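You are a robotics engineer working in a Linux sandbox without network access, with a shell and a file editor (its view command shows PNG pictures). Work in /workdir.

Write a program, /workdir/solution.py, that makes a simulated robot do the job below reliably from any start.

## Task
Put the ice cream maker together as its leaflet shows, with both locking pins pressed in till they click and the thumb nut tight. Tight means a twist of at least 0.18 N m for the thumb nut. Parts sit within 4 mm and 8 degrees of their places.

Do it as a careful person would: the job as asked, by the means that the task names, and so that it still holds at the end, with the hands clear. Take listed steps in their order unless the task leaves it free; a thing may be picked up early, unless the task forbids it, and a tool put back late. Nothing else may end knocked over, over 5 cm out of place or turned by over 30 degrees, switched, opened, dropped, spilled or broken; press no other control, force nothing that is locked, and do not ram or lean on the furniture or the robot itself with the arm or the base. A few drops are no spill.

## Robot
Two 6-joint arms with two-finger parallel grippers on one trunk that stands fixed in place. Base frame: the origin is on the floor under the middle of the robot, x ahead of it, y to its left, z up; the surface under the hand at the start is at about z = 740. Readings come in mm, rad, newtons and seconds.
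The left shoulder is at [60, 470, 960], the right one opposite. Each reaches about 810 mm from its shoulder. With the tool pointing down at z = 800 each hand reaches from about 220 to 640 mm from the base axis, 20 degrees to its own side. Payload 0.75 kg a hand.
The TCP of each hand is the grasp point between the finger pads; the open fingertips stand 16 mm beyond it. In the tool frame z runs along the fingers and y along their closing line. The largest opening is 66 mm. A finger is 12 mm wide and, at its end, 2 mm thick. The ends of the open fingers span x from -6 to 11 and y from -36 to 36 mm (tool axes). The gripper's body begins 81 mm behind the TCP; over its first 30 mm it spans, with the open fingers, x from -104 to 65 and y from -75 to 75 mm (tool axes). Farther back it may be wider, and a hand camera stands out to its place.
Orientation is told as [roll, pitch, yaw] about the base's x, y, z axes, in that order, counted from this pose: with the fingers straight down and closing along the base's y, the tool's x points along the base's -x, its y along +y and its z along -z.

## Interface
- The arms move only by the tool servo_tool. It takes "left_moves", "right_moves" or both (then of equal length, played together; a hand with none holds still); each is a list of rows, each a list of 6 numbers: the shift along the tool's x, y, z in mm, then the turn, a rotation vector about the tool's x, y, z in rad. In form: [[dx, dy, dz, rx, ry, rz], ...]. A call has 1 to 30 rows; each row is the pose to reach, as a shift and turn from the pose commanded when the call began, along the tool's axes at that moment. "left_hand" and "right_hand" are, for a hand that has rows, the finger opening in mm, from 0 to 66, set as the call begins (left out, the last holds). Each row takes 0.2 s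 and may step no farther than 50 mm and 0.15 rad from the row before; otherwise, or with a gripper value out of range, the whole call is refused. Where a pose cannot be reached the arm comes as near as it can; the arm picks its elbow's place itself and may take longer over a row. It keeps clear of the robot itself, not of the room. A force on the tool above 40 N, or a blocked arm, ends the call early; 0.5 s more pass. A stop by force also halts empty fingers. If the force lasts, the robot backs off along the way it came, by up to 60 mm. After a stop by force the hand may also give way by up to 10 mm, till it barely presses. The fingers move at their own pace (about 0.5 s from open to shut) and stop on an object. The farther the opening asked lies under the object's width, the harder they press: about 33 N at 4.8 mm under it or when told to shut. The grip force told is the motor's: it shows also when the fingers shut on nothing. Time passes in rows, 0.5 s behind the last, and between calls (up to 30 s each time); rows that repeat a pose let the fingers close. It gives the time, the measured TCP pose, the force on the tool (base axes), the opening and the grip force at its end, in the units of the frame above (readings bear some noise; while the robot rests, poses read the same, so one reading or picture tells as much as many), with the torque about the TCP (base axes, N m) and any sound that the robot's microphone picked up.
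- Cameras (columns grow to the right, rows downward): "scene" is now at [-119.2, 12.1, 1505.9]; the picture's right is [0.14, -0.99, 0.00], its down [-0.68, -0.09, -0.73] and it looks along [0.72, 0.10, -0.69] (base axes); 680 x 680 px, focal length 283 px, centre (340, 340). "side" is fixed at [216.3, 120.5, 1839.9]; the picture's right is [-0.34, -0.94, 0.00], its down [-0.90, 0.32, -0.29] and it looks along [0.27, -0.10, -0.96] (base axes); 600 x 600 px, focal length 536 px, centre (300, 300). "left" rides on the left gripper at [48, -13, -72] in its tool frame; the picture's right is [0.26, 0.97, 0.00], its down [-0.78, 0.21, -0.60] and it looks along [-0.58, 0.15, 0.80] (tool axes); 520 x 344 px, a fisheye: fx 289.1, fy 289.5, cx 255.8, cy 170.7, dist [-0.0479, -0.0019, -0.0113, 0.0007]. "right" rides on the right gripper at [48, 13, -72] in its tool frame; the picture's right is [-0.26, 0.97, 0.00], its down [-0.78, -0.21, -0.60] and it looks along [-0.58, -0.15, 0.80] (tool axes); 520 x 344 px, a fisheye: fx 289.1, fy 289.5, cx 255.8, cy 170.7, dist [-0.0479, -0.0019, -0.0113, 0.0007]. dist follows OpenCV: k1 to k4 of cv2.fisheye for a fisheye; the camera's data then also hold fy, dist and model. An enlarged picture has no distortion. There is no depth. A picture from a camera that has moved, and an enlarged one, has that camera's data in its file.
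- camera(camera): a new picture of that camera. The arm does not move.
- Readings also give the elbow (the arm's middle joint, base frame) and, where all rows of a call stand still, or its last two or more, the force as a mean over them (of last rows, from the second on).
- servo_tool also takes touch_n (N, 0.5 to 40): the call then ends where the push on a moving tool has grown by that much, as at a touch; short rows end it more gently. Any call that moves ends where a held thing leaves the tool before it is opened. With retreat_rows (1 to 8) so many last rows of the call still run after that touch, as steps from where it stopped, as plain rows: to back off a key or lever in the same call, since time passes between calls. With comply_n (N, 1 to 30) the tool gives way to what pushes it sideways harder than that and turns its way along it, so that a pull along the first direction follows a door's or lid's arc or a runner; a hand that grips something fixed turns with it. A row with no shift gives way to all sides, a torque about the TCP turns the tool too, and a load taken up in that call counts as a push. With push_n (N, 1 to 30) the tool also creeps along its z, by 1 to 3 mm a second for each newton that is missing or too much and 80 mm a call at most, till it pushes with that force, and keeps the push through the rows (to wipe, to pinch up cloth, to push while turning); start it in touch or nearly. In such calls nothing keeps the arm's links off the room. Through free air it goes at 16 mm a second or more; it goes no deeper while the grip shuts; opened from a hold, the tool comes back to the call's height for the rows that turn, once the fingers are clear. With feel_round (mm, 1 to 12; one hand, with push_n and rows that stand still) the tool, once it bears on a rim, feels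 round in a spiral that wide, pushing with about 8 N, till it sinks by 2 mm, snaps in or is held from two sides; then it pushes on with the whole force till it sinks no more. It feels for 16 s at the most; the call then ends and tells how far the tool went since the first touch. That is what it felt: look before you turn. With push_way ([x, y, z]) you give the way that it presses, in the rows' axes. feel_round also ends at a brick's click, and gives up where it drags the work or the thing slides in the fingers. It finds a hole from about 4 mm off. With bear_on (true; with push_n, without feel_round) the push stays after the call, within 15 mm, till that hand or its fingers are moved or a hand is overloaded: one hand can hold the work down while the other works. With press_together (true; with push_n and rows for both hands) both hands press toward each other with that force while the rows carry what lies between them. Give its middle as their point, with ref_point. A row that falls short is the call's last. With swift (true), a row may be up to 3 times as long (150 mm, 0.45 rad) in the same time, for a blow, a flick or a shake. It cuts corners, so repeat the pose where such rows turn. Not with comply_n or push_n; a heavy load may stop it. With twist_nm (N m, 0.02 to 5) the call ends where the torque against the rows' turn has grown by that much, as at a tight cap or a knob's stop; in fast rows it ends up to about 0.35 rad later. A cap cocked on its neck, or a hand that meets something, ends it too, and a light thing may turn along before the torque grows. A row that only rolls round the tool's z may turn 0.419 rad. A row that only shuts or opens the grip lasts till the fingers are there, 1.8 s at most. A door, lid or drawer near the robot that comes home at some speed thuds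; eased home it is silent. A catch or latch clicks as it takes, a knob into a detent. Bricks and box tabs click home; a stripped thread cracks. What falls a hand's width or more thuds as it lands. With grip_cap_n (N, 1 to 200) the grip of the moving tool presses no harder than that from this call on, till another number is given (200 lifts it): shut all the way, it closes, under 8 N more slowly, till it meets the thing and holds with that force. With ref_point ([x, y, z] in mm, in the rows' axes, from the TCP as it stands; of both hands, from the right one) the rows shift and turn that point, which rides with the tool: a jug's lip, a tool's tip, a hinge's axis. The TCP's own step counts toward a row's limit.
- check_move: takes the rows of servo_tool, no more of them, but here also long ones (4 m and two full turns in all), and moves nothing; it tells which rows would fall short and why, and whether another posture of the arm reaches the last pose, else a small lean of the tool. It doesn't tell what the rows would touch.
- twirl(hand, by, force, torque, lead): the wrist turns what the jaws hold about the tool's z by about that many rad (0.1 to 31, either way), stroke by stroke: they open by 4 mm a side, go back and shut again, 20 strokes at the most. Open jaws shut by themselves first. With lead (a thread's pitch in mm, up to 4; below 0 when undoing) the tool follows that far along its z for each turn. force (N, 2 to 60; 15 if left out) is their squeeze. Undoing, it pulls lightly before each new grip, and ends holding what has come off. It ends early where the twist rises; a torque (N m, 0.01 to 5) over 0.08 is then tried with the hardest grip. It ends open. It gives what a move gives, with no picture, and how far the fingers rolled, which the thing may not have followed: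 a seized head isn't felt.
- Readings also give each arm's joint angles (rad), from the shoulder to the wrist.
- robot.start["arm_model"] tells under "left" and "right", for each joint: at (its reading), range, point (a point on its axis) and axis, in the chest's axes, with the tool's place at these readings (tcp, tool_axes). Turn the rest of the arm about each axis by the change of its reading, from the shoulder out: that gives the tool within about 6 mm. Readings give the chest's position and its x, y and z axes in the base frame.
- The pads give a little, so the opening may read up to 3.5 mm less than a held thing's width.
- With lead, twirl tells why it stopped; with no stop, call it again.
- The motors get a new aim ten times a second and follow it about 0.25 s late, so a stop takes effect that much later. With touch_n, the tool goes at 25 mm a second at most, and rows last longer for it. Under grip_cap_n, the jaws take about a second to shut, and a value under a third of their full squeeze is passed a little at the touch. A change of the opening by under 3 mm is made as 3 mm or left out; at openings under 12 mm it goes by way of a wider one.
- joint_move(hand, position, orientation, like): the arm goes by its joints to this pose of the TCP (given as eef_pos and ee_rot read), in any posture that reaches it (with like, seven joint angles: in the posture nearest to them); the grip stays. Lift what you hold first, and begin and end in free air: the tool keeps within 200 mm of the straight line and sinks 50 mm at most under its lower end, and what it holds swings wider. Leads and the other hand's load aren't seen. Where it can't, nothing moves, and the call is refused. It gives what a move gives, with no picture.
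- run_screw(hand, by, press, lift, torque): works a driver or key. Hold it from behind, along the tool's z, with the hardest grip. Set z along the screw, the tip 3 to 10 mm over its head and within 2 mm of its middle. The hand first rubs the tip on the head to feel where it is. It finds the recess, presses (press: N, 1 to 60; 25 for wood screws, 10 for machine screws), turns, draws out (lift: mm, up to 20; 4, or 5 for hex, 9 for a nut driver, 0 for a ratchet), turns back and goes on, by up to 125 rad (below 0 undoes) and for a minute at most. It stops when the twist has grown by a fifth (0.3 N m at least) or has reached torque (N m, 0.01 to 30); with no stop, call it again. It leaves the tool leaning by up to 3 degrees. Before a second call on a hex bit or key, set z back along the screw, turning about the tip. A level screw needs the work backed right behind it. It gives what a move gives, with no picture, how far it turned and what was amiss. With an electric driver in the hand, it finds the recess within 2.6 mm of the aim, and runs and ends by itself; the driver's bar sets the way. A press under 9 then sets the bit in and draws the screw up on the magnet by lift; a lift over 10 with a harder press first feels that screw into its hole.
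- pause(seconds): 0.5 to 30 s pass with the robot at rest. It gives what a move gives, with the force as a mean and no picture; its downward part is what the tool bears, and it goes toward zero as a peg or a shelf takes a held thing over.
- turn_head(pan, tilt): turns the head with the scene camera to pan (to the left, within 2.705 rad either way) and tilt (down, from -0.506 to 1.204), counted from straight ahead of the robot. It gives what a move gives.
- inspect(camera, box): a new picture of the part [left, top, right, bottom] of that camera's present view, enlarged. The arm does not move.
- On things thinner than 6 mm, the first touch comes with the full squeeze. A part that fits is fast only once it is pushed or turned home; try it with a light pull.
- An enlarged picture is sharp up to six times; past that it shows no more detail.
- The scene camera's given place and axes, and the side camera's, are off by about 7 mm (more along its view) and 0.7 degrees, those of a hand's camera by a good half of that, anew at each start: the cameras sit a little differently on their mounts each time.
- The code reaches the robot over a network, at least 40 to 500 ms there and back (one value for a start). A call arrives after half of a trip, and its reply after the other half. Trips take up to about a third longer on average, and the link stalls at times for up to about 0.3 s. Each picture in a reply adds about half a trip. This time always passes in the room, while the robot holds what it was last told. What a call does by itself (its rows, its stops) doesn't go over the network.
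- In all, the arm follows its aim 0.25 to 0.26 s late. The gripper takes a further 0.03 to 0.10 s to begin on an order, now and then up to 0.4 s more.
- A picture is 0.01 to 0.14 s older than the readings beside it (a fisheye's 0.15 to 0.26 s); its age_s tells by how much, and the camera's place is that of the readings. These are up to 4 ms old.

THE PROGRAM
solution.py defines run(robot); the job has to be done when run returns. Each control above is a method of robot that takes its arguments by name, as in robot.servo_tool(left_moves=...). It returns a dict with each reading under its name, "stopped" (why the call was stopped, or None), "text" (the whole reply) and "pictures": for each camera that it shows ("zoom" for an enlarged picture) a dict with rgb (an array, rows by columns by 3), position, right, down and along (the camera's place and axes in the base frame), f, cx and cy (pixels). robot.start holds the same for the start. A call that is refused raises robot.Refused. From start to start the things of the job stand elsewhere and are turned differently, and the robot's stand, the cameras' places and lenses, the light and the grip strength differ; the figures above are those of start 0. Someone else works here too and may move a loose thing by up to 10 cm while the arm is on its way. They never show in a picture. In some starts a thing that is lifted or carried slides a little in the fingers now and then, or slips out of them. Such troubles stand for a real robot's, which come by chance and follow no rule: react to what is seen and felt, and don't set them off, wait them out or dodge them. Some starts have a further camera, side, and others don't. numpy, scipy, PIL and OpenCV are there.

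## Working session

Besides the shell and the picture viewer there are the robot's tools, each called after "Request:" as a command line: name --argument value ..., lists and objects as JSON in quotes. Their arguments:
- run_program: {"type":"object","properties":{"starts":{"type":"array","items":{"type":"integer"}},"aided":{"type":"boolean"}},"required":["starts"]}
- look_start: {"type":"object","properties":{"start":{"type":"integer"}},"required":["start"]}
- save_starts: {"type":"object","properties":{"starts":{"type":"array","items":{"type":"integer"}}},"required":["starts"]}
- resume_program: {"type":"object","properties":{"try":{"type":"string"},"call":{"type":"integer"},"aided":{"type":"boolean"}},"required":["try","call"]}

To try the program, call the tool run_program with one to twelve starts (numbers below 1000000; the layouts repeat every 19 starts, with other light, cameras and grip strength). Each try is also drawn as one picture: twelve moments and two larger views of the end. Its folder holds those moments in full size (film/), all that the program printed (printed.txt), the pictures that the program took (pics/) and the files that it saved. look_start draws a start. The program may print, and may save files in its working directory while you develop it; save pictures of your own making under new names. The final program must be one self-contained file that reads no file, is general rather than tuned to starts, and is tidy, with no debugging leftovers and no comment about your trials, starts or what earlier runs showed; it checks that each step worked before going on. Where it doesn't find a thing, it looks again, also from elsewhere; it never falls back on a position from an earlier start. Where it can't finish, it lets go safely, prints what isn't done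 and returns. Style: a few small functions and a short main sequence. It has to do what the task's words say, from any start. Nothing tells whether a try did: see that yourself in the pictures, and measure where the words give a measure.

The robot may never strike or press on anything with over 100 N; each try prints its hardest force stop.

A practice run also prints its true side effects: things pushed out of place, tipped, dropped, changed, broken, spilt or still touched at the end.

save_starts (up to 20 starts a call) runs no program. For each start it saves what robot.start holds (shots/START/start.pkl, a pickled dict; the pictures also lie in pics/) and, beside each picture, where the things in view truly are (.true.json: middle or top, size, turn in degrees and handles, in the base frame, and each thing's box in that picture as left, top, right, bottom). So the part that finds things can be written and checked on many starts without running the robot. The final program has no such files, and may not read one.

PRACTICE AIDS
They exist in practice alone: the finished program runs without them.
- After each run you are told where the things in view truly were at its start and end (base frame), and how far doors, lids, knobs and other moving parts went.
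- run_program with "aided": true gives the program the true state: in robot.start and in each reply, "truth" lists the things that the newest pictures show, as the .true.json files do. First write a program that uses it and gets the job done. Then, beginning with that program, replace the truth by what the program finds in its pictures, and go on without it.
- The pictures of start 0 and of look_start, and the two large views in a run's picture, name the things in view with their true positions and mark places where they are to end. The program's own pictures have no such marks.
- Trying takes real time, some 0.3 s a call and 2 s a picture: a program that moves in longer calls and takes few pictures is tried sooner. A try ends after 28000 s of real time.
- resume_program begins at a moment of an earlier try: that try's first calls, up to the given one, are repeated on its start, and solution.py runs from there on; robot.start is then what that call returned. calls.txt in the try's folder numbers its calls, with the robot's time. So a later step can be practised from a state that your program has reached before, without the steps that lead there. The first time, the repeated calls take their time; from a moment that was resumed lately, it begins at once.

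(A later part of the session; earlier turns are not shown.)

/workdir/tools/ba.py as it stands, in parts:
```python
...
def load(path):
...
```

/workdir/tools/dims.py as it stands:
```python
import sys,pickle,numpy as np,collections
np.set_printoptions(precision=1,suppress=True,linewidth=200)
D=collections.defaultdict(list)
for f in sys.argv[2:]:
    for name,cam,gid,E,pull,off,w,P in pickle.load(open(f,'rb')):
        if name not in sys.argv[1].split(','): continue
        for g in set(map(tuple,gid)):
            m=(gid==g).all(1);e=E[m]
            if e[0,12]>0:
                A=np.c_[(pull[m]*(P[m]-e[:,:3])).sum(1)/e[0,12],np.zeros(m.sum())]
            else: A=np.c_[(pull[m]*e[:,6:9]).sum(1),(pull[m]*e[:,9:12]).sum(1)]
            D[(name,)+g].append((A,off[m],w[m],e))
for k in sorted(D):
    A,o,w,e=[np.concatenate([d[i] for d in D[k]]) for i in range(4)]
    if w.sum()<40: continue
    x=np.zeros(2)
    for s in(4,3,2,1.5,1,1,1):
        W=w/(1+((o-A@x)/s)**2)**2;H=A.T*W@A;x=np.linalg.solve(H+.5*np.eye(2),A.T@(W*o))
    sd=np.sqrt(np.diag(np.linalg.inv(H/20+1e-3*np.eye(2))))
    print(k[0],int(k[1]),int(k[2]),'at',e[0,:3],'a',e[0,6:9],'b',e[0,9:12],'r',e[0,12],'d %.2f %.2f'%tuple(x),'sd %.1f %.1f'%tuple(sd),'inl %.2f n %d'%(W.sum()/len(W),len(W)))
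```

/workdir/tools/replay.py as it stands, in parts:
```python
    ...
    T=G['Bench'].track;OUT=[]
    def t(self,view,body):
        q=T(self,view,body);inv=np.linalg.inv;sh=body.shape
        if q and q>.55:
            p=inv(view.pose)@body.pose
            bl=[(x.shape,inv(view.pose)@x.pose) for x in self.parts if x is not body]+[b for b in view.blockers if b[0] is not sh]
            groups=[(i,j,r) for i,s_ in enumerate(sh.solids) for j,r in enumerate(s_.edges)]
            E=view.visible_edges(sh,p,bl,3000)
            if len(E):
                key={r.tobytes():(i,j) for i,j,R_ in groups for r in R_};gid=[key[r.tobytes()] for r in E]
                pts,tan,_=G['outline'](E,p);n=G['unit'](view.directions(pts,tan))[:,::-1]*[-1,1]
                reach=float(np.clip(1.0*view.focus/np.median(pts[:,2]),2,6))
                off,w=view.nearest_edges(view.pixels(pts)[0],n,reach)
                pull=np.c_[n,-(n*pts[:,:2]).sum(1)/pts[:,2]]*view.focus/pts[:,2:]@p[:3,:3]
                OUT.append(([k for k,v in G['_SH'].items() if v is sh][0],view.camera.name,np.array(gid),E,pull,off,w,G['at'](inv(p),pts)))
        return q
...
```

View /tmp/a.png

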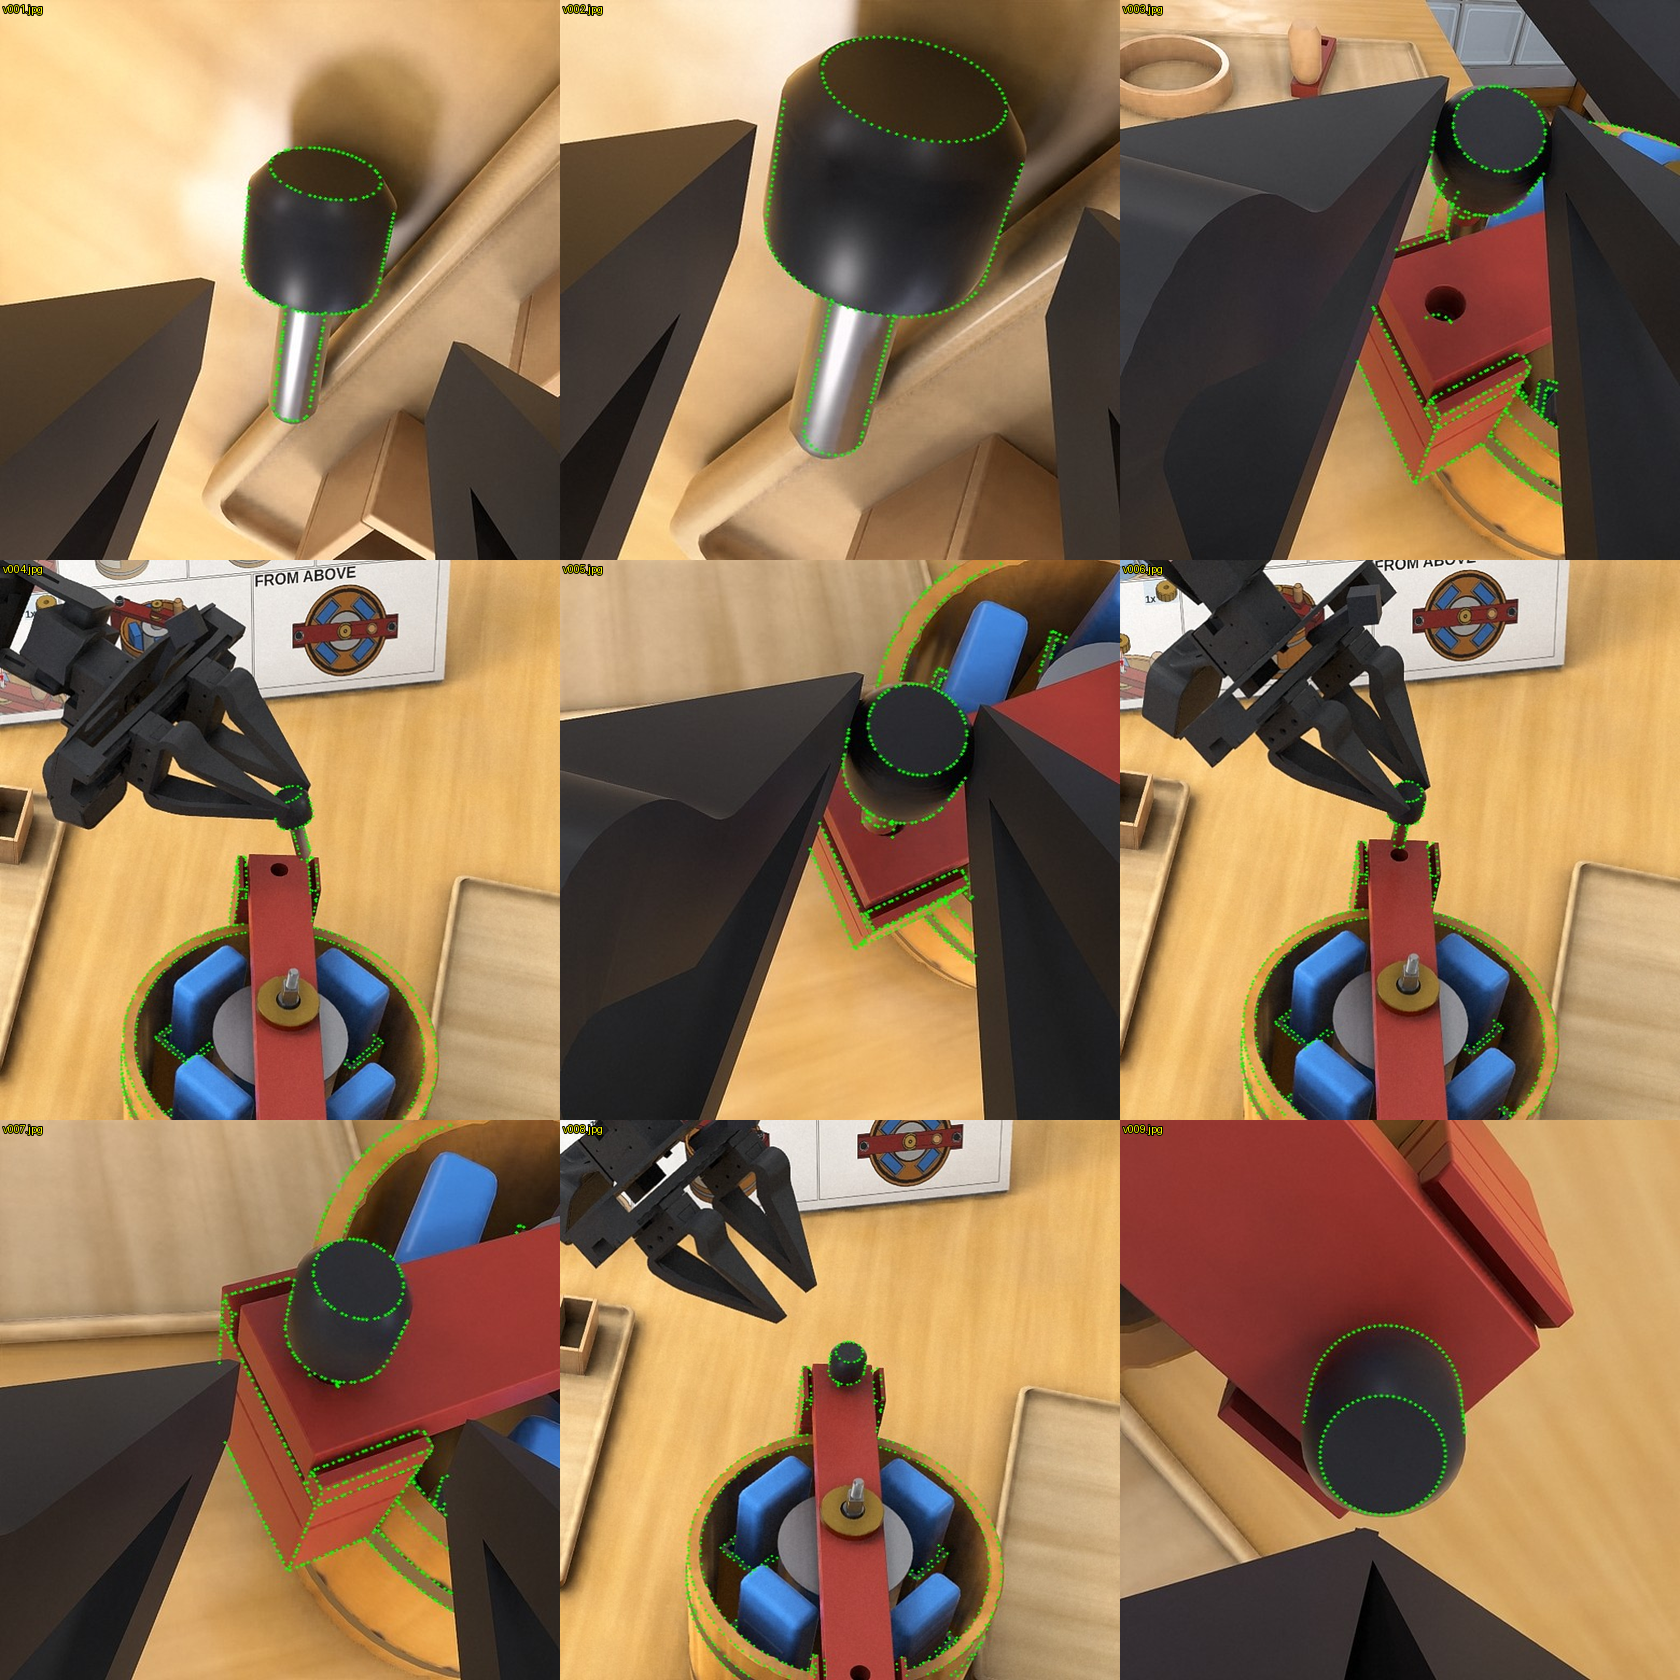

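```bash
cd /workdir && ls runs/015_start41/film; python3 - <<'E'
import pickle
st,rec=pickle.load(open('/workdir/runs/015_start41/rec.pkl','rb'))
print(rec[-1][2]['text'])
E
ls start0/pics | head -30; cat start0/pics/000_scene.true.json 2>/dev/null | head -c 1500; ls shots/0/pics; python3 -c "
import json
for t in json.load(open('/workdir/shots/0/pics/000_side.true.json')): print(t)
" | cut -c1-330 | head -20
```

```text
00_0s.png
01_29s.png
02_70s.png
03_115s.png
04_146s.png
05_182s.png
06_250s.png
07_322s.png
08_404s.png
09_506s.png
10_624s.png
11_733s.png
clock: 733.3
left_eef_pos: [412.0, 17.3, 934.2]
left_ee_rot: [0.056, -0.215, -0.907]
left_ft_force: [0.3, 0.7, 2.0]
left_ft_torque: [0.02, -0.04, -0.03]
left_gripper_width: 0.2
left_grip_force: 0.8
left_joint angles: [0.932, 0.668, 0.0, 1.0, -0.065, 1.26, 0.042]
left_elbow: [199.1, 283.1, 1159.0]
right_eef_pos: [310.9, -555.0, 1084.8]
right_ee_rot: [0.007, -0.097, 0.056]
right_ft_force: [-0.3, 0.5, -0.6]
right_ft_torque: [0.02, 0.0, 0.01]
right_gripper_width: 38.8
right_grip_force: 0.1
right_joint angles: [-0.36, -0.365, 0.0, 1.862, 0.045, 1.559, -0.415]
right_elbow: [12.0, -451.9, 1262.1]
left joints allow a turn about the tool's z of: [2.967, -2.967]
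chest position: [-0.0, 0.2, 959.8]
chest axes: [[1.0, 0.0, 0.0], [0.0, 1.0, 0.0], [0.0, 0.0, 1.0]]
head pan, tilt: [0.197, 1.023]
stops so far: 1, the hardest at 40 N
stopped in row 5 (left hand): the force on the tool passed its limit at 40 N (the readings are from after the stop); the commanded pose is now the measured one
000_left.json
000_left.png
000_right.json
000_right.png
000_scene.json
000_scene.png
000_side.json
000_side.png
000_left.json
000_left.png
000_left.true.json
000_right.json
000_right.png
000_right.true.json
000_scene.json
000_scene.png
000_scene.true.json
000_side.json
000_side.png
000_side.true.json
time_s
things
```

View /workdir/runs/015_start41/film.png

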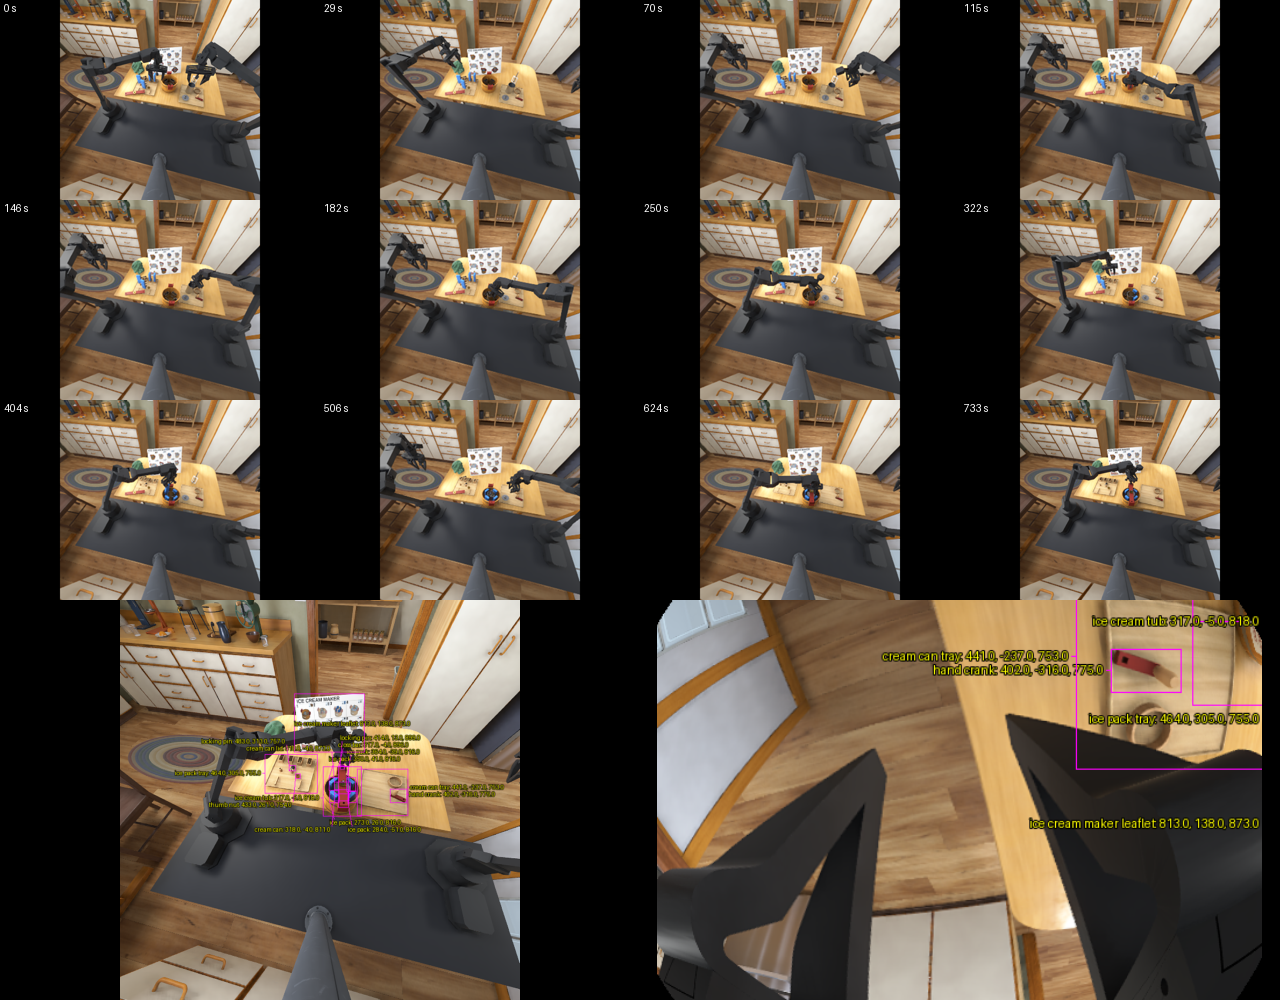

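```bash
cd /workdir && python3 tools/replay.py runs/015_start41 /tmp/o1.pkl >/dev/null; python3 tools/dims.py PIN /tmp/o1.pkl; cp runs/014_start41/solution.py solution.py; (time python3 tools/replay.py runs/014_start41 /tmp/o2.pkl) 2>&1 | tail -6; python3 tools/dims.py DASHER,LID,BAR,CAN,PACK,CRANK,NUT /tmp/o2.pkl | awk '$NF>120' | sed 's/ \+/ /g'
```

```text
calls 28 pics 12 clock 109.20 real 42

real	0m42.396s
user	0m58.276s
sys	0m0.669s
BAR 3 9 at [-32.4 -17.4 11.7] a [ 0. -1. -0.] b [-0. -0. 1.] r 0.0 d 0.03 0.11 sd 0.4 0.9 inl 0.91 n 126
BAR 3 11 at [47. 17.4 11.7] a [-0. 1. 0.] b [-0. -0. 1.] r 0.0 d 0.39 -0.59 sd 0.5 1.2 inl 0.75 n 121
CAN 0 1 at [ 27.5 -23.2 114. ] a [ 0.8 -0.6 0. ] b [0. 0. 1.] r 0.0 d -0.15 -1.39 sd 0.4 1.1 inl 0.39 n 219
CAN 0 6 at [ 33.6 -2.1 114. ] a [ 1. -0.1 0. ] b [0. 0. 1.] r 0.0 d -0.08 0.12 sd 0.2 0.7 inl 0.96 n 205
LID 0 1 at [ 8. -37.4 8.6] a [ 0.2 -1. 0. ] b [0. 0. 1.] r 0.0 d -0.08 -0.17 sd 0.3 1.1 inl 0.88 n 197
PACK 0 5 at [18.2 5.2 64.6] a [ 1. -0. -0.] b [-0. 1. 0.] r 4.8 d -0.16 0.00 sd 0.3 31.6 inl 0.82 n 137
```

```bash
cd /workdir && sed -i 's/def t(self,view,body):/def t(self,view,body,*a):/; s/q=T(self,view,body);/q=T(self,view,body,*a);/' tools/replay.py; cp runs/015_start41/solution.py solution.py; python3 tools/replay.py runs/015_start41 /tmp/o1.pkl >/dev/null; python3 tools/dims.py PIN /tmp/o1.pkl| sed 's/ \+/ /g'; cp runs/014_start41/solution.py solution.py; (time python3 tools/replay.py runs/014_start41 /tmp/o2.pkl) 2>&1 | tail -5; python3 tools/dims.py DASHER,LID,BAR,CAN,PACK /tmp/o2.pkl | awk '$NF>200' | sed 's/ \+/ /g'
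```

```text
PIN 0 1 at [0. 0. 5.4] a [1. 0. 0.] b [0. 1. 0.] r 3.1 d 0.06 0.00 sd 0.2 31.6 inl 0.40 n 57
PIN 0 3 at [ 0. 0. 14.1] a [-1. 0. 0.] b [-0. -1. 0.] r 3.1 d 0.24 0.00 sd 0.2 31.6 inl 0.16 n 59
PIN 1 0 at [-8.8 -5.4 26.1] a [-0.9 -0.5 0. ] b [-0. -0. -1.] r 0.0 d -0.02 -0.01 sd 0.1 0.2 inl 0.65 n 228
PIN 1 1 at [ 0. 0. 32.5] a [1. 0. 0.] b [0. 1. 0.] r 10.3 d 0.04 0.00 sd 0.1 31.6 inl 0.48 n 66
PIN 1 3 at [ 0. 0. 35.1] a [-1. 0. 0.] b [-0. -1. 0.] r 10.3 d 0.05 0.00 sd 0.1 31.6 inl 0.62 n 64
PIN 2 0 at [ 6.9 -3.4 42. ] a [ 0.9 -0.4 0. ] b [0. 0. 1.] r 0.0 d 0.03 -0.03 sd 0.1 0.1 inl 0.49 n 386
diverged at 284: inspect

real	1m49.397s
user	2m39.912s
sys	0m0.810s
BAR 3 9 at [-32.4 -17.4 11.7] a [ 0. -1. -0.] b [-0. -0. 1.] r 0.0 d -0.01 0.05 sd 0.2 0.7 inl 0.86 n 306
BAR 3 11 at [47. 17.4 11.7] a [-0. 1. 0.] b [-0. -0. 1.] r 0.0 d 0.06 -0.26 sd 0.2 1.2 inl 0.81 n 292
BAR 4 1 at [-16.8 -1.8 18. ] a [-1. -0.1 0. ] b [0. 0. 1.] r 0.0 d -0.03 -0.30 sd 0.1 0.2 inl 0.60 n 227
CAN 0 0 at [36. 0. 0.] a [1. 0. 0.] b [-0. -0. -1.] r 0.0 d 0.01 -0.72 sd 0.1 0.7 inl 0.57 n 364
CAN 0 1 at [ 27.5 -23.2 114. ] a [ 0.8 -0.6 0. ] b [0. 0. 1.] r 0.0 d -0.03 -0.00 sd 0.0 0.1 inl 0.81 n 1526
CAN 0 3 at [ 0. 0. 24.3] a [0. 1. 0.] b [-1. 0. 0.] r 36.0 d 0.04 0.00 sd 0.1 31.6 inl 0.74 n 233
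CAN 0 5 at [ 0. 0. 59.8] a [-0. -1. 0.] b [ 1. -0. 0.] r 36.0 d 0.03 0.00 sd 0.1 31.6 inl 0.71 n 286
CAN 0 6 at [ 33.6 -2.1 114. ] a [ 1. -0.1 0. ] b [0. 0. 1.] r 0.0 d 0.03 0.00 sd 0.0 0.1 inl 0.90 n 1401
DASHER 0 1 at [ 0. 0. 126.5] a [1. 0. 0.] b [0. 1. 0.] r 5.8 d 0.12 0.00 sd 0.1 31.6 inl 0.73 n 341
DASHER 0 3 at [ 0. 0. 52.8] a [-1. 0. 0.] b [-0. -1. 0.] r 5.8 d 0.26 0.00 sd 0.1 31.6 inl 0.65 n 281
DASHER 8 9 at [21.7 -1.9 96.5] a [ 0. -1. -0.] b [-0. -0. 1.] r 0.0 d -0.11 -0.06 sd 0.1 0.4 inl 0.90 n 310
DASHER 8 10 at [19.6 1.9 84.5] a [-0. 1. 0.] b [ 0. 0. -1.] r 0.0 d -0.08 -0.36 sd 0.1 0.5 inl 0.63 n 292
DASHER 8 11 at [-5.8 1.9 96.5] a [-0. 1. 0.] b [-0. -0. 1.] r 0.0 d -0.22 -0.14 sd 0.1 0.4 inl 0.65 n 307
DASHER 9 9 at [ 1.9 23.1 96.5] a [ 1. -0. -0.] b [-0. -0. 1.] r 0.0 d -0.10 -0.50 sd 0.3 0.4 inl 0.75 n 339
DASHER 9 10 at [-1.9 21. 84.5] a [-1. 0. 0.] b [ 0. 0. -1.] r 0.0 d -0.47 0.64 sd 1.7 2.5 inl 0.75 n 256
DASHER 9 11 at [-1.9 18.9 96.5] a [-1. 0. 0.] b [-0. -0. 1.] r 0.0 d -0.12 -0.10 sd 0.2 0.3 inl 0.85 n 306
LID 0 0 at [38.2 0. 5.5] a [1. 0. 0.] b [-0. -0. -1.] r 0.0 d -0.09 -0.68 sd 0.1 0.5 inl 0.62 n 590
LID 0 1 at [ 8. -37.4 8.6] a [ 0.2 -1. 0. ] b [0. 0. 1.] r 0.0 d 0.02 -0.03 sd 0.0 0.1 inl 0.83 n 1620
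LID 1 0 at [-6.5 13.5 8.6] a [-0.4 0.9 0. ] b [-0. -0. -1.] r 0.0 d 1.07 -1.24 sd 0.2 0.7 inl 0.55 n 325
LID 1 1 at [-11.9 9.2 22. ] a [-0.8 0.6 0. ] b [0. 0. 1.] r 0.0 d 0.01 -0.01 sd 0.0 0.1 inl 0.68 n 685
LID 1 6 at [-1.2 6.7 22. ] a [-0.2 1. 0. ] b [0. 0. 1.] r 0.0 d 0.34 0.03 sd 0.1 0.2 inl 0.88 n 285
PACK 0 0 at [-18.2 -5.2 5.5] a [-1. 0. 0.] b [ 0. -1. -0.] r 4.8 d -0.01 0.00 sd 0.1 31.6 inl 0.78 n 276
PACK 0 1 at [-18.2 5.2 52.8] a [-1. 0. 0.] b [-0. 1. 0.] r 4.8 d 0.00 0.00 sd 0.0 31.6 inl 0.85 n 1001
PACK 0 4 at [18.2 -5.2 79.2] a [ 1. -0. -0.] b [ 0. -1. -0.] r 4.8 d 0.02 0.00 sd 0.1 31.6 inl 0.70 n 298
PACK 0 5 at [18.2 5.2 64.6] a [ 1. -0. -0.] b [-0. 1. 0.] r 4.8 d 0.00 0.00 sd 0.0 31.6 inl 0.89 n 983
PACK 0 7 at [ 18.2 0. 120.2] a [ 1. -0. -0.] b [-0. -0. 1.] r 4.8 d -0.00 0.00 sd 0.1 31.6 inl 0.81 n 239
PACK 0 9 at [ -7.4 -5.2 120.2] a [ 0. -1. -0.] b [-0. -0. 1.] r 4.8 d 0.00 0.00 sd 0.0 31.6 inl 0.89 n 821
PACK 0 10 at [-6.1 5.2 4.8] a [-0. 1. 0.] b [ 0. 0. -1.] r 4.8 d -0.02 0.00 sd 0.1 31.6 inl 0.88 n 209
PACK 0 11 at [ 4. 5.2 120.2] a [-0. 1. 0.] b [-0. -0. 1.] r 4.8 d -0.01 0.00 sd 0.0 31.6 inl 0.89 n 294
```

```bash
cd /workdir && python3 - <<'E'
import json,glob,collections
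D=collections.defaultdict(list)
for f in glob.glob('shots/*/pics/000_scene.true.json'):
    for t in json.load(open(f))['things']:
        D[t['name']].append(t)
for k,v in D.items():
    print(k,[t.get('size') for t in v][:5],list(v[0].keys()) if k=='dasher' else '')
E
python3 - <<'E'
import pickle,cv2,numpy as np
st,rec=pickle.load(open('/workdir/runs/015_start41/rec.pkl','rb'))
P=[r['pictures']['zoom'] for k,kw,r in rec if k=='inspect']
ims=[cv2.imdecode(p['rgb'],1)[...,::-1] for p in P];print(ims[0].shape)
a=ims[1];b=cv2.resize(ims[3][260:420,300:460],a.shape[1::-1],interpolation=cv2.INTER_CUBIC)
cv2.imwrite('/tmp/a.png',np.hstack([a,b]))
E
```

```text
ice cream tub [[226.0, 180.0, 156.0], [226.0, 180.0, 156.0], [226.0, 180.0, 156.0], [226.0, 180.0, 156.0], [226.0, 180.0, 156.0]] 
ice pack [[46.0, 20.0, 125.0], [46.0, 20.0, 125.0], [46.0, 20.0, 125.0], [46.0, 20.0, 125.0], [46.0, 20.0, 125.0]] 
cream can [[72.0, 72.0, 115.0], [72.0, 72.0, 115.0], [72.0, 72.0, 115.0], [72.0, 72.0, 115.0], [72.0, 72.0, 115.0]] 
dasher [[64.0, 64.0, 171.0], [64.0, 64.0, 171.0], [64.0, 64.0, 171.0], [64.0, 64.0, 171.0], [64.0, 64.0, 171.0]] ['name', 'centre', 'size', 'yaw', 'tilt', 'foot_top_z', 'box']
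cream can lid [[76.0, 76.0, 22.0], [76.0, 76.0, 22.0], [76.0, 76.0, 22.0], [76.0, 76.0, 22.0], [76.0, 76.0, 22.0]] 
cross bar [[224.0, 35.0, 18.0], [224.0, 35.0, 18.0], [224.0, 35.0, 18.0], [224.0, 35.0, 18.0], [224.0, 35.0, 18.0]] 
hand crank [[80.0, 23.0, 58.0], [80.0, 23.0, 58.0], [80.0, 23.0, 58.0], [80.0, 23.0, 58.0], [80.0, 23.0, 58.0]] 
locking pin [[21.0, 21.0, 42.0], [21.0, 21.0, 42.0], [21.0, 21.0, 42.0], [21.0, 21.0, 42.0], [21.0, 21.0, 42.0]] 
thumb nut [[27.0, 26.0, 17.0], [27.0, 26.0, 17.0], [27.0, 26.0, 17.0], [27.0, 26.0, 17.0], [27.0, 26.0, 17.0]] 
ice pack tray [[260.0, 260.0, 31.0], [260.0, 260.0, 31.0], [260.0, 260.0, 31.0], [260.0, 260.0, 31.0], [260.0, 260.0, 31.0]] 
cream can tray [[260.0, 260.0, 26.0], [260.0, 260.0, 26.0], [260.0, 260.0, 26.0], [260.0, 260.0, 26.0], [260.0, 260.0, 26.0]] 
ice cream maker leaflet [[420.0, 193.0, 265.0], [420.0, 193.0, 265.0]] 
(520, 520, 3)
```

```bash
cd /workdir && python3 - <<'E'
import pickle,cv2,numpy as np
st,rec=pickle.load(open('/workdir/runs/015_start41/rec.pkl','rb'))
P=[r['pictures']['zoom'] for k,kw,r in rec if k=='inspect']
ims=[cv2.imdecode(p['rgb'],1)[...,::-1] for p in P]
g=lambda x:(255*(x/255.)**.6).astype(np.uint8)
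a=cv2.resize(g(ims[1]),(780,780),interpolation=cv2.INTER_CUBIC);b=cv2.resize(g(ims[3][230:410,270:450]),(780,780),interpolation=cv2.INTER_CUBIC)
cv2.imwrite('/tmp/a.png',np.hstack([a,b]));print(ims[3].shape)
E
```

```text
(680, 680, 3)
```

View /tmp/a.png

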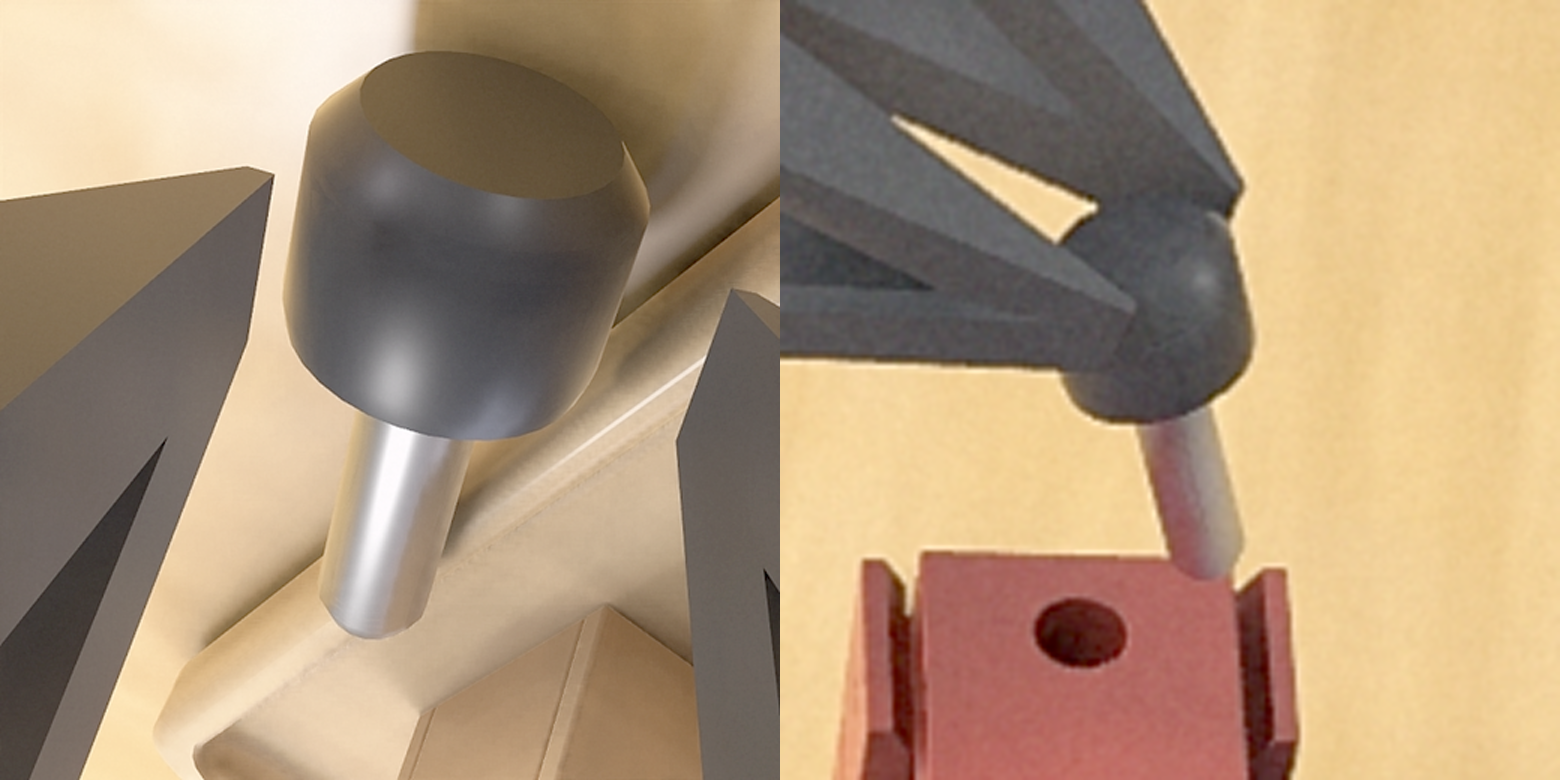

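```bash
cd /workdir; wc -l src/*.py tools/*.py; cat src/a_geometry.py src/b_shapes.py
```

```text
   80 src/a_geometry.py
  189 src/b_shapes.py
  164 src/c_pictures.py
   83 src/d_belief.py
  178 src/e_arm.py
  257 src/f_bench.py
  170 src/g_steps.py
  162 src/h_job.py
   84 tools/ba.py
   64 tools/base.py
    5 tools/build.py
   17 tools/dbg.py
   89 tools/dev.py
   20 tools/dims.py
  108 tools/eng.py
   17 tools/kin.py
   53 tools/models.py
   15 tools/mont.py
   38 tools/replay.py
 1793 total
"""Puts the ice cream maker together.

Parts are found by fitting their shapes to the edges in enlarged pictures. One Kalman filter holds
the poses of all parts and the errors of the arms and cameras. Lengths are in mm, angles in rad,
poses are 4 x 4 matrices, and a small change of pose is a shift followed by a rotation vector.
"""
import itertools

import cv2
import numpy as np
from numpy.linalg import inv, norm
from scipy.spatial.transform import Rotation

X, Y, Z = range(3)
DEG = np.pi / 180
EYE = np.eye(4)
TABLE = 740
rng = np.random.default_rng(1)


class Trouble(Exception):
    """A step did not work."""


# ---------------------------------------------------------------- geometry

def exp(change):
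    change = np.asarray(change, float)
    pose = np.tile(EYE, change.shape[:-1] + (1, 1))
    turns = Rotation.from_rotvec(change[..., 3:].reshape(-1, 3))
    pose[..., :3, :3] = turns.as_matrix().reshape(change.shape[:-1] + (3, 3))
    pose[..., :3, 3] = change[..., :3]
    return pose


def log(pose):
    return np.r_[pose[:3, 3], Rotation.from_matrix(pose[:3, :3]).as_rotvec()]


def shift(x=0, y=0, z=0):
    pose = EYE.copy()
    pose[:3, 3] = x, y, z
    return pose


def turn(axis, angle):
    pose = np.tile(EYE, np.shape(angle) + (1, 1))
    i, j = (axis + 1) % 3, (axis + 2) % 3
    pose[..., i, i] = pose[..., j, j] = np.cos(angle)
    pose[..., j, i], pose[..., i, j] = np.sin(angle), -np.sin(angle)
    return pose


def along(pose, vectors):
    return vectors @ np.swapaxes(pose[..., :3, :3], -1, -2)


def at(pose, points):
    points = np.asarray(points, float)
    return along(pose, points) + (pose[..., None, :3, 3] if points.ndim > 1 else pose[..., :3, 3])


def unit(vectors):
    return vectors / (norm(vectors, axis=-1, keepdims=True) + 1e-12)


def adjoint(pose):
    """Takes a small change from a pose's own axes to those it is given in."""
    R = pose[:3, :3]
    return np.block([[R, np.cross(pose[:3, 3], R.T).T], [0 * R, R]])


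def spread(mm, degrees):
    return np.r_[np.broadcast_to(mm, 3), np.broadcast_to(degrees, 3) * DEG]


def circle(count):
    return np.arange(count) * 2 * np.pi / count


# ---------------------------------------------------------------- shapes

EDGE_STEP = 0.7
CUBE = np.array(list(itertools.product((0, 1), repeat=3)))


def edge(points, tangents, face_a, face_b, radius=0):
    """Rows of point, tangent, the normals of the two faces that meet there, and rounding radius."""
    columns = np.broadcast_arrays(points, tangents, face_a, face_b)
    return np.c_[np.hstack(columns), np.full(len(points), radius)]


def straight_edge(start, end, *faces):
    count = int(norm(end - start) / EDGE_STEP) + 1
    return edge(np.linspace(start, end, count + 2)[1:-1], unit(end - start), *faces)


def ring(radius, z, count, centre=(0, 0)):
    angles = circle(count)
    return np.c_[radius * np.cos(angles), radius * np.sin(angles), np.full(count, z)] + [*centre, 0]


class Solid:
    """The space behind some planes, and within an upright cylinder if given, less a hole."""

    def __init__(self, planes, skin, edges, disc=None, rounding=0):
        self.planes, self.skin, self.edges = np.array(planes, float), skin, edges
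        self.disc, self.rounding, self.hole = disc, rounding, None

    def distance(self, points):
        gap = (points @ self.planes[:, :3].T - self.planes[:, 3]).max(-1)
        if self.disc:
            gap = np.maximum(gap, norm(points[..., :2] - self.disc[:2], axis=-1) - self.disc[2])
        return np.maximum(gap, -self.hole.distance(points)) if self.hole else gap

    def span(self, eye, rays, grow):
        rate = rays @ self.planes[:, :3].T + 1e-12
        cut = (self.planes[:, 3] + grow - self.planes[:, :3] @ eye) / rate
        enter, leave = np.where(rate < 0, cut, 0).max(1), np.where(rate > 0, cut, 1).min(1)
        if self.disc:
            off, length = eye[:2] - self.disc[:2], (rays[:, :2] ** 2).sum(1) + 1e-12
            middle = -rays[:, :2] @ off / length
            half = np.sqrt(np.maximum(middle ** 2 - (off @ off - (self.disc[2] + grow) ** 2) / length, 0))
            enter, leave = np.maximum(enter, middle - half), np.minimum(leave, middle + half)
        return np.maximum(enter, 0), np.minimum(leave, 1)

    def hides(self, eye, points):
        enter, leave = self.span(eye, points - eye, -0.2 - 0.42 * self.rounding)
        if not self.hole:
            return enter < leave
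        hole_enter, hole_leave = self.hole.span(eye, points - eye, 0.2)
        return (enter < leave) & ((hole_enter > enter) | (hole_leave < leave))


def hexahedron(corners, lines="btv", rounding=0, grain=10):
    """A solid from 8 corners in CUBE's order; lines picks its bottom, top and vertical edges."""
    corners, planes, edges = np.array(corners, float), {}, []
    for axis, side in itertools.product(range(3), (0, 1)):
        face = corners[CUBE[:, axis] == side]
        normal = unit(np.cross(face[3] - face[0], face[2] - face[1]))
        normal *= np.sign(normal @ (face.mean(0) - corners.mean(0)))
        planes[axis, side] = np.r_[normal, (face @ normal).max() + rounding]
    for (i, a), (j, b) in itertools.combinations(planes, 2):
        if i != j and ("bt"[b] if j == Z else "v") in lines:
            ends = corners[(CUBE[:, i] == a) & (CUBE[:, j] == b)]
            edges.append(straight_edge(*ends, planes[i, a][:3], planes[j, b][:3], rounding))
    steps = [np.linspace(0, 1, 2 + int(norm(corners[k] - corners[0]) / grain)) for k in (4, 2, 1)]
    lattice = np.array([p for p in itertools.product(*steps) if min(p) == 0 or max(p) == 1])
    skin = np.where(CUBE, lattice[:, None], 1 - lattice[:, None]).prod(2) @ corners
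    skin += rounding * np.sign(skin - corners.mean(0)) * ((lattice == 0) | (lattice == 1))
    return Solid(list(planes.values()), skin, edges, rounding=rounding)


def block(low, high, pose=EYE, lines="btv", rounding=0, grain=10):
    corners = np.where(CUBE, np.subtract(high, rounding), np.add(low, rounding))
    return hexahedron(at(pose, corners), lines, rounding, grain)


def tube(radius, bottom, top, centre=(0, 0), lines="btv"):
    edges, up = [], np.eye(3)[Z]
    out = ring(1, 0, int(2 * np.pi * radius / EDGE_STEP))
    for key, z, face in (("b", bottom, -up), ("t", top, up)):
        if key in lines:
            edges.append(edge(radius * out + [*centre, z], np.cross(up, out), out, face))
    for side in ring(1, 0, 4) if "v" in lines else ():
        edges.append(straight_edge(np.r_[centre, bottom], np.r_[centre, top], side, np.cross(up, side), radius))
    levels = np.linspace(bottom, top, 2 + int((top - bottom) / 15))
    skin = np.vstack([ring(radius, z, 8 + int(radius / 2), centre) for z in levels])
    return Solid([[0, 0, -1, -bottom], [0, 0, 1, top]], skin, edges, (*centre, radius))


def hollow(solid, hole):
    """Cuts an upright hole through a solid."""
    solid.hole, solid.edges = hole, solid.edges + hole.edges
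    hole.planes[abs(hole.planes[:, Z]) > 0.9, 3] += 1000
    return solid


def pipe(radius, bore, bottom, top, centre=(0, 0), lines="btv"):
    return hollow(tube(radius, bottom, top, centre, lines), tube(bore, bottom, top, centre, "t"))


def well(x, y, wall, bottom, top, pose=EYE, lines="t"):
    return hollow(block([-x - wall, -y - wall, bottom], [x + wall, y + wall, top], pose, lines),
                  block([-x, -y, bottom], [x, y, top], pose, "t"))


class Shape:
    """Some solids, and spots within them that show a colour."""

    def __init__(self, solids, colour=None, spots=()):
        self.solids, self.colour, self.spots = solids, colour, np.array(spots, float)
        self.skin = np.vstack([solid.skin for solid in solids])
        self.edges = np.vstack([np.zeros((0, 13))] + [rows for solid in solids for rows in solid.edges])
        self.rank = np.arange(len(self.edges)) * 0.618034 % 1
        self.low, self.high = self.skin.min(0), self.skin.max(0)
        self.middle, self.radius = (self.low + self.high) / 2, norm(self.high - self.low) / 2

    def distance(self, points):
        return np.min([solid.distance(points) for solid in self.solids], 0)

    def hides(self, eye, points):
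        hidden = np.zeros(len(points), bool)
        near = norm(np.cross(unit(points - eye), self.middle - eye), axis=1) < self.radius
        if near.any():
            hidden[near] = np.any([solid.hides(eye, points[near]) for solid in self.solids], 0)
        return hidden


FLOOR, SEAT, HOLE_X = 14, 148.3, 100
ENDS = turn(Z, circle(2))
POCKETS = turn(Z, circle(4) + np.pi / 4) @ shift(56) @ turn(Z, np.pi / 2)

TUB = Shape(
    [pipe(88.6, 81.8, 0, 125.5, lines="t"), pipe(40.4, 38.8, FLOOR, 43.5, lines="t"),
     hollow(tube(89.2, 96, 106.5, lines="bt"), tube(85, 0, 1, lines=""))]
    + [well(24.2, 11.3, 3.1, FLOOR, 85.2, pocket) for pocket in POCKETS]
    + [hollow(block([86.9, -23.1, 102], [112.5, 23.1, SEAT], end), tube(4.3, 0, SEAT, at(end, [HOLE_X, 0, 0])[:2], "t"))
       for end in ENDS]
    + [block([86.9, y, SEAT], [112.5, y + 4.6, 156], end, "tv") for end in ENDS for y in (-23.1, 18.5)],
    "red", [[x, y, 140] for x in (-100, 100) for y in (-13, 13)])
PACK = Shape([block([-23, -10, 0], [23, 10, 125], rounding=4.8)],
             "blue", [[x, 0, z] for x in (-17, 17) for z in (10, 45, 80, 115)])
CAN = Shape([pipe(36, 33.65, 0, 114)], "grey", ring(22, 114, 6))
DASHER = Shape(
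    [tube(5.8, 0, 149.4, lines="tv"), block([-3.9, -3.9, 149.4], [3.9, 3.9, 159.4], lines="tv"),
     tube(2.6, 159.4, 171, lines="tv"), block([-1.9, -24, 41], [1.9, 24, 55])]
    + [block([x, -1.9, 14], [x + 9, 1.9, 84.5], lines="v") for x in (-32, 23)]
    + [block([-32, -1.9, z], [32, 1.9, z + height], turn(Z, yaw))
       for z, height in ((0, 14), (84.5, 12)) for yaw in (0, np.pi / 2)],
    "grey", [*ring(25, 91, 4), [-27, 0, 60], [27, 0, 60]])
LID = Shape([pipe(38.2, 6.8, 5.5, 8.6, lines="bt"), pipe(15, 6.8, 8.6, 22), pipe(33, 6.8, 0, 5.5, lines="")],
            "grey", ring(28, 8, 6))
BAR = Shape(
    [hollow(block([a, -17.4, 0], [b, 17.4, 11.7], lines=""), tube(radius, 0, 11.7, (x, 0), "t"))
     for a, b, x, radius in ((-111.8, -30, -HOLE_X, 4.8), (-30, 30, 0, 6.3), (30, 111.8, HOLE_X, 4.8))]
    + [hollow(block([-111.8, -17.4, 0], [111.8, 17.4, 11.7]), block([-110, -16, 0], [110, 16, 1], lines="")),
       pipe(16.9, 6.3, 11.7, 18)],
    "red", [[x, y, 8] for x in (-85, -45, 45, 85) for y in (-10, 10)])
PIN = Shape([tube(3.1, 0, 26.1, lines="bv"), tube(10.3, 26.1, 39, lines="bv"), tube(7.7, 39, 42, lines="t")],
            "black", ring(5, 34, 4))
CRANK = Shape(
    [hollow(block([-10.4, -9.7, 0], [68.3, 9.7, 11.6]), block([-4.3, -4.3, 0], [4.3, 4.3, 11.6], lines="t")),
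     tube(11.4, 16, 52, (57.4, 0), "v"), tube(8, 52, 58, (57.4, 0), "t")],
    "red", [[x, 0, 8] for x in (10, 22, 34)])
NUT = Shape([pipe(13.4, 3, 5.6, 17), pipe(8, 3, 0, 5.6, lines="")], "brass", ring(8, 15, 5))
TRAY = [well(126, 126, 4, 0, 11), block([-126, -126, 0], [126, 126, 6], lines="", grain=130)]
PACK_TRAY = Shape(
    TRAY + [well(24.2, 11.2, 3, 6, 30.8, shift(84.5, y), "tv") for y in (-90, -30, 30, 90)]
    + [pipe(9.8, 4.5, 6, 29.7, (-5.5, y), "tv") for y in (0, 70)]
    + [block([-115.5, y - 3.8, 6], [-55.5, y + 3.8, 15.6], lines="t") for y in (-70, 70)])
CAN_TRAY = Shape(TRAY + [pipe(38.5, 33.2, 6, 25, (65.3, -59.7), "tv")])


def taper(levels, side, lines, grain):
    """A stretch of finger between two cross-sections, each z, x from, x to, y from, y to."""
    corners = [[levels[k][1 + i], side * levels[k][3 + j], levels[k][0]] for i, j, k in CUBE]
    return hexahedron(corners, lines, grain=grain)


TIP, KNUCKLE, ROOT = (16, -0.7, 9.1, 0, 2), (-30, -17.9, 18.4, 4.85, 22), (-56, -28, 31, 7.6, 29)
FINGERS = [Shape([taper((KNUCKLE, TIP), side, "tv", 6), taper((ROOT, KNUCKLE), side, "", 14),
                  taper(((-75, -21, 21, 0, 29), ROOT), side, "", 20)]) for side in (-1, 1)]
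PALM = Shape([block([-35, -75, -100], [20, 75, -75], lines="", grain=14),
              block([-104, -25, -135], [-35, 25, -88], lines="", grain=16),
              block([20, -35, -100], [65, 35, -78], lines="", grain=16), tube(42, -235, -100, lines="")])
FOREARM = Shape([block([-35, -35, -300], [35, 35, 0], lines="", grain=36)])
```

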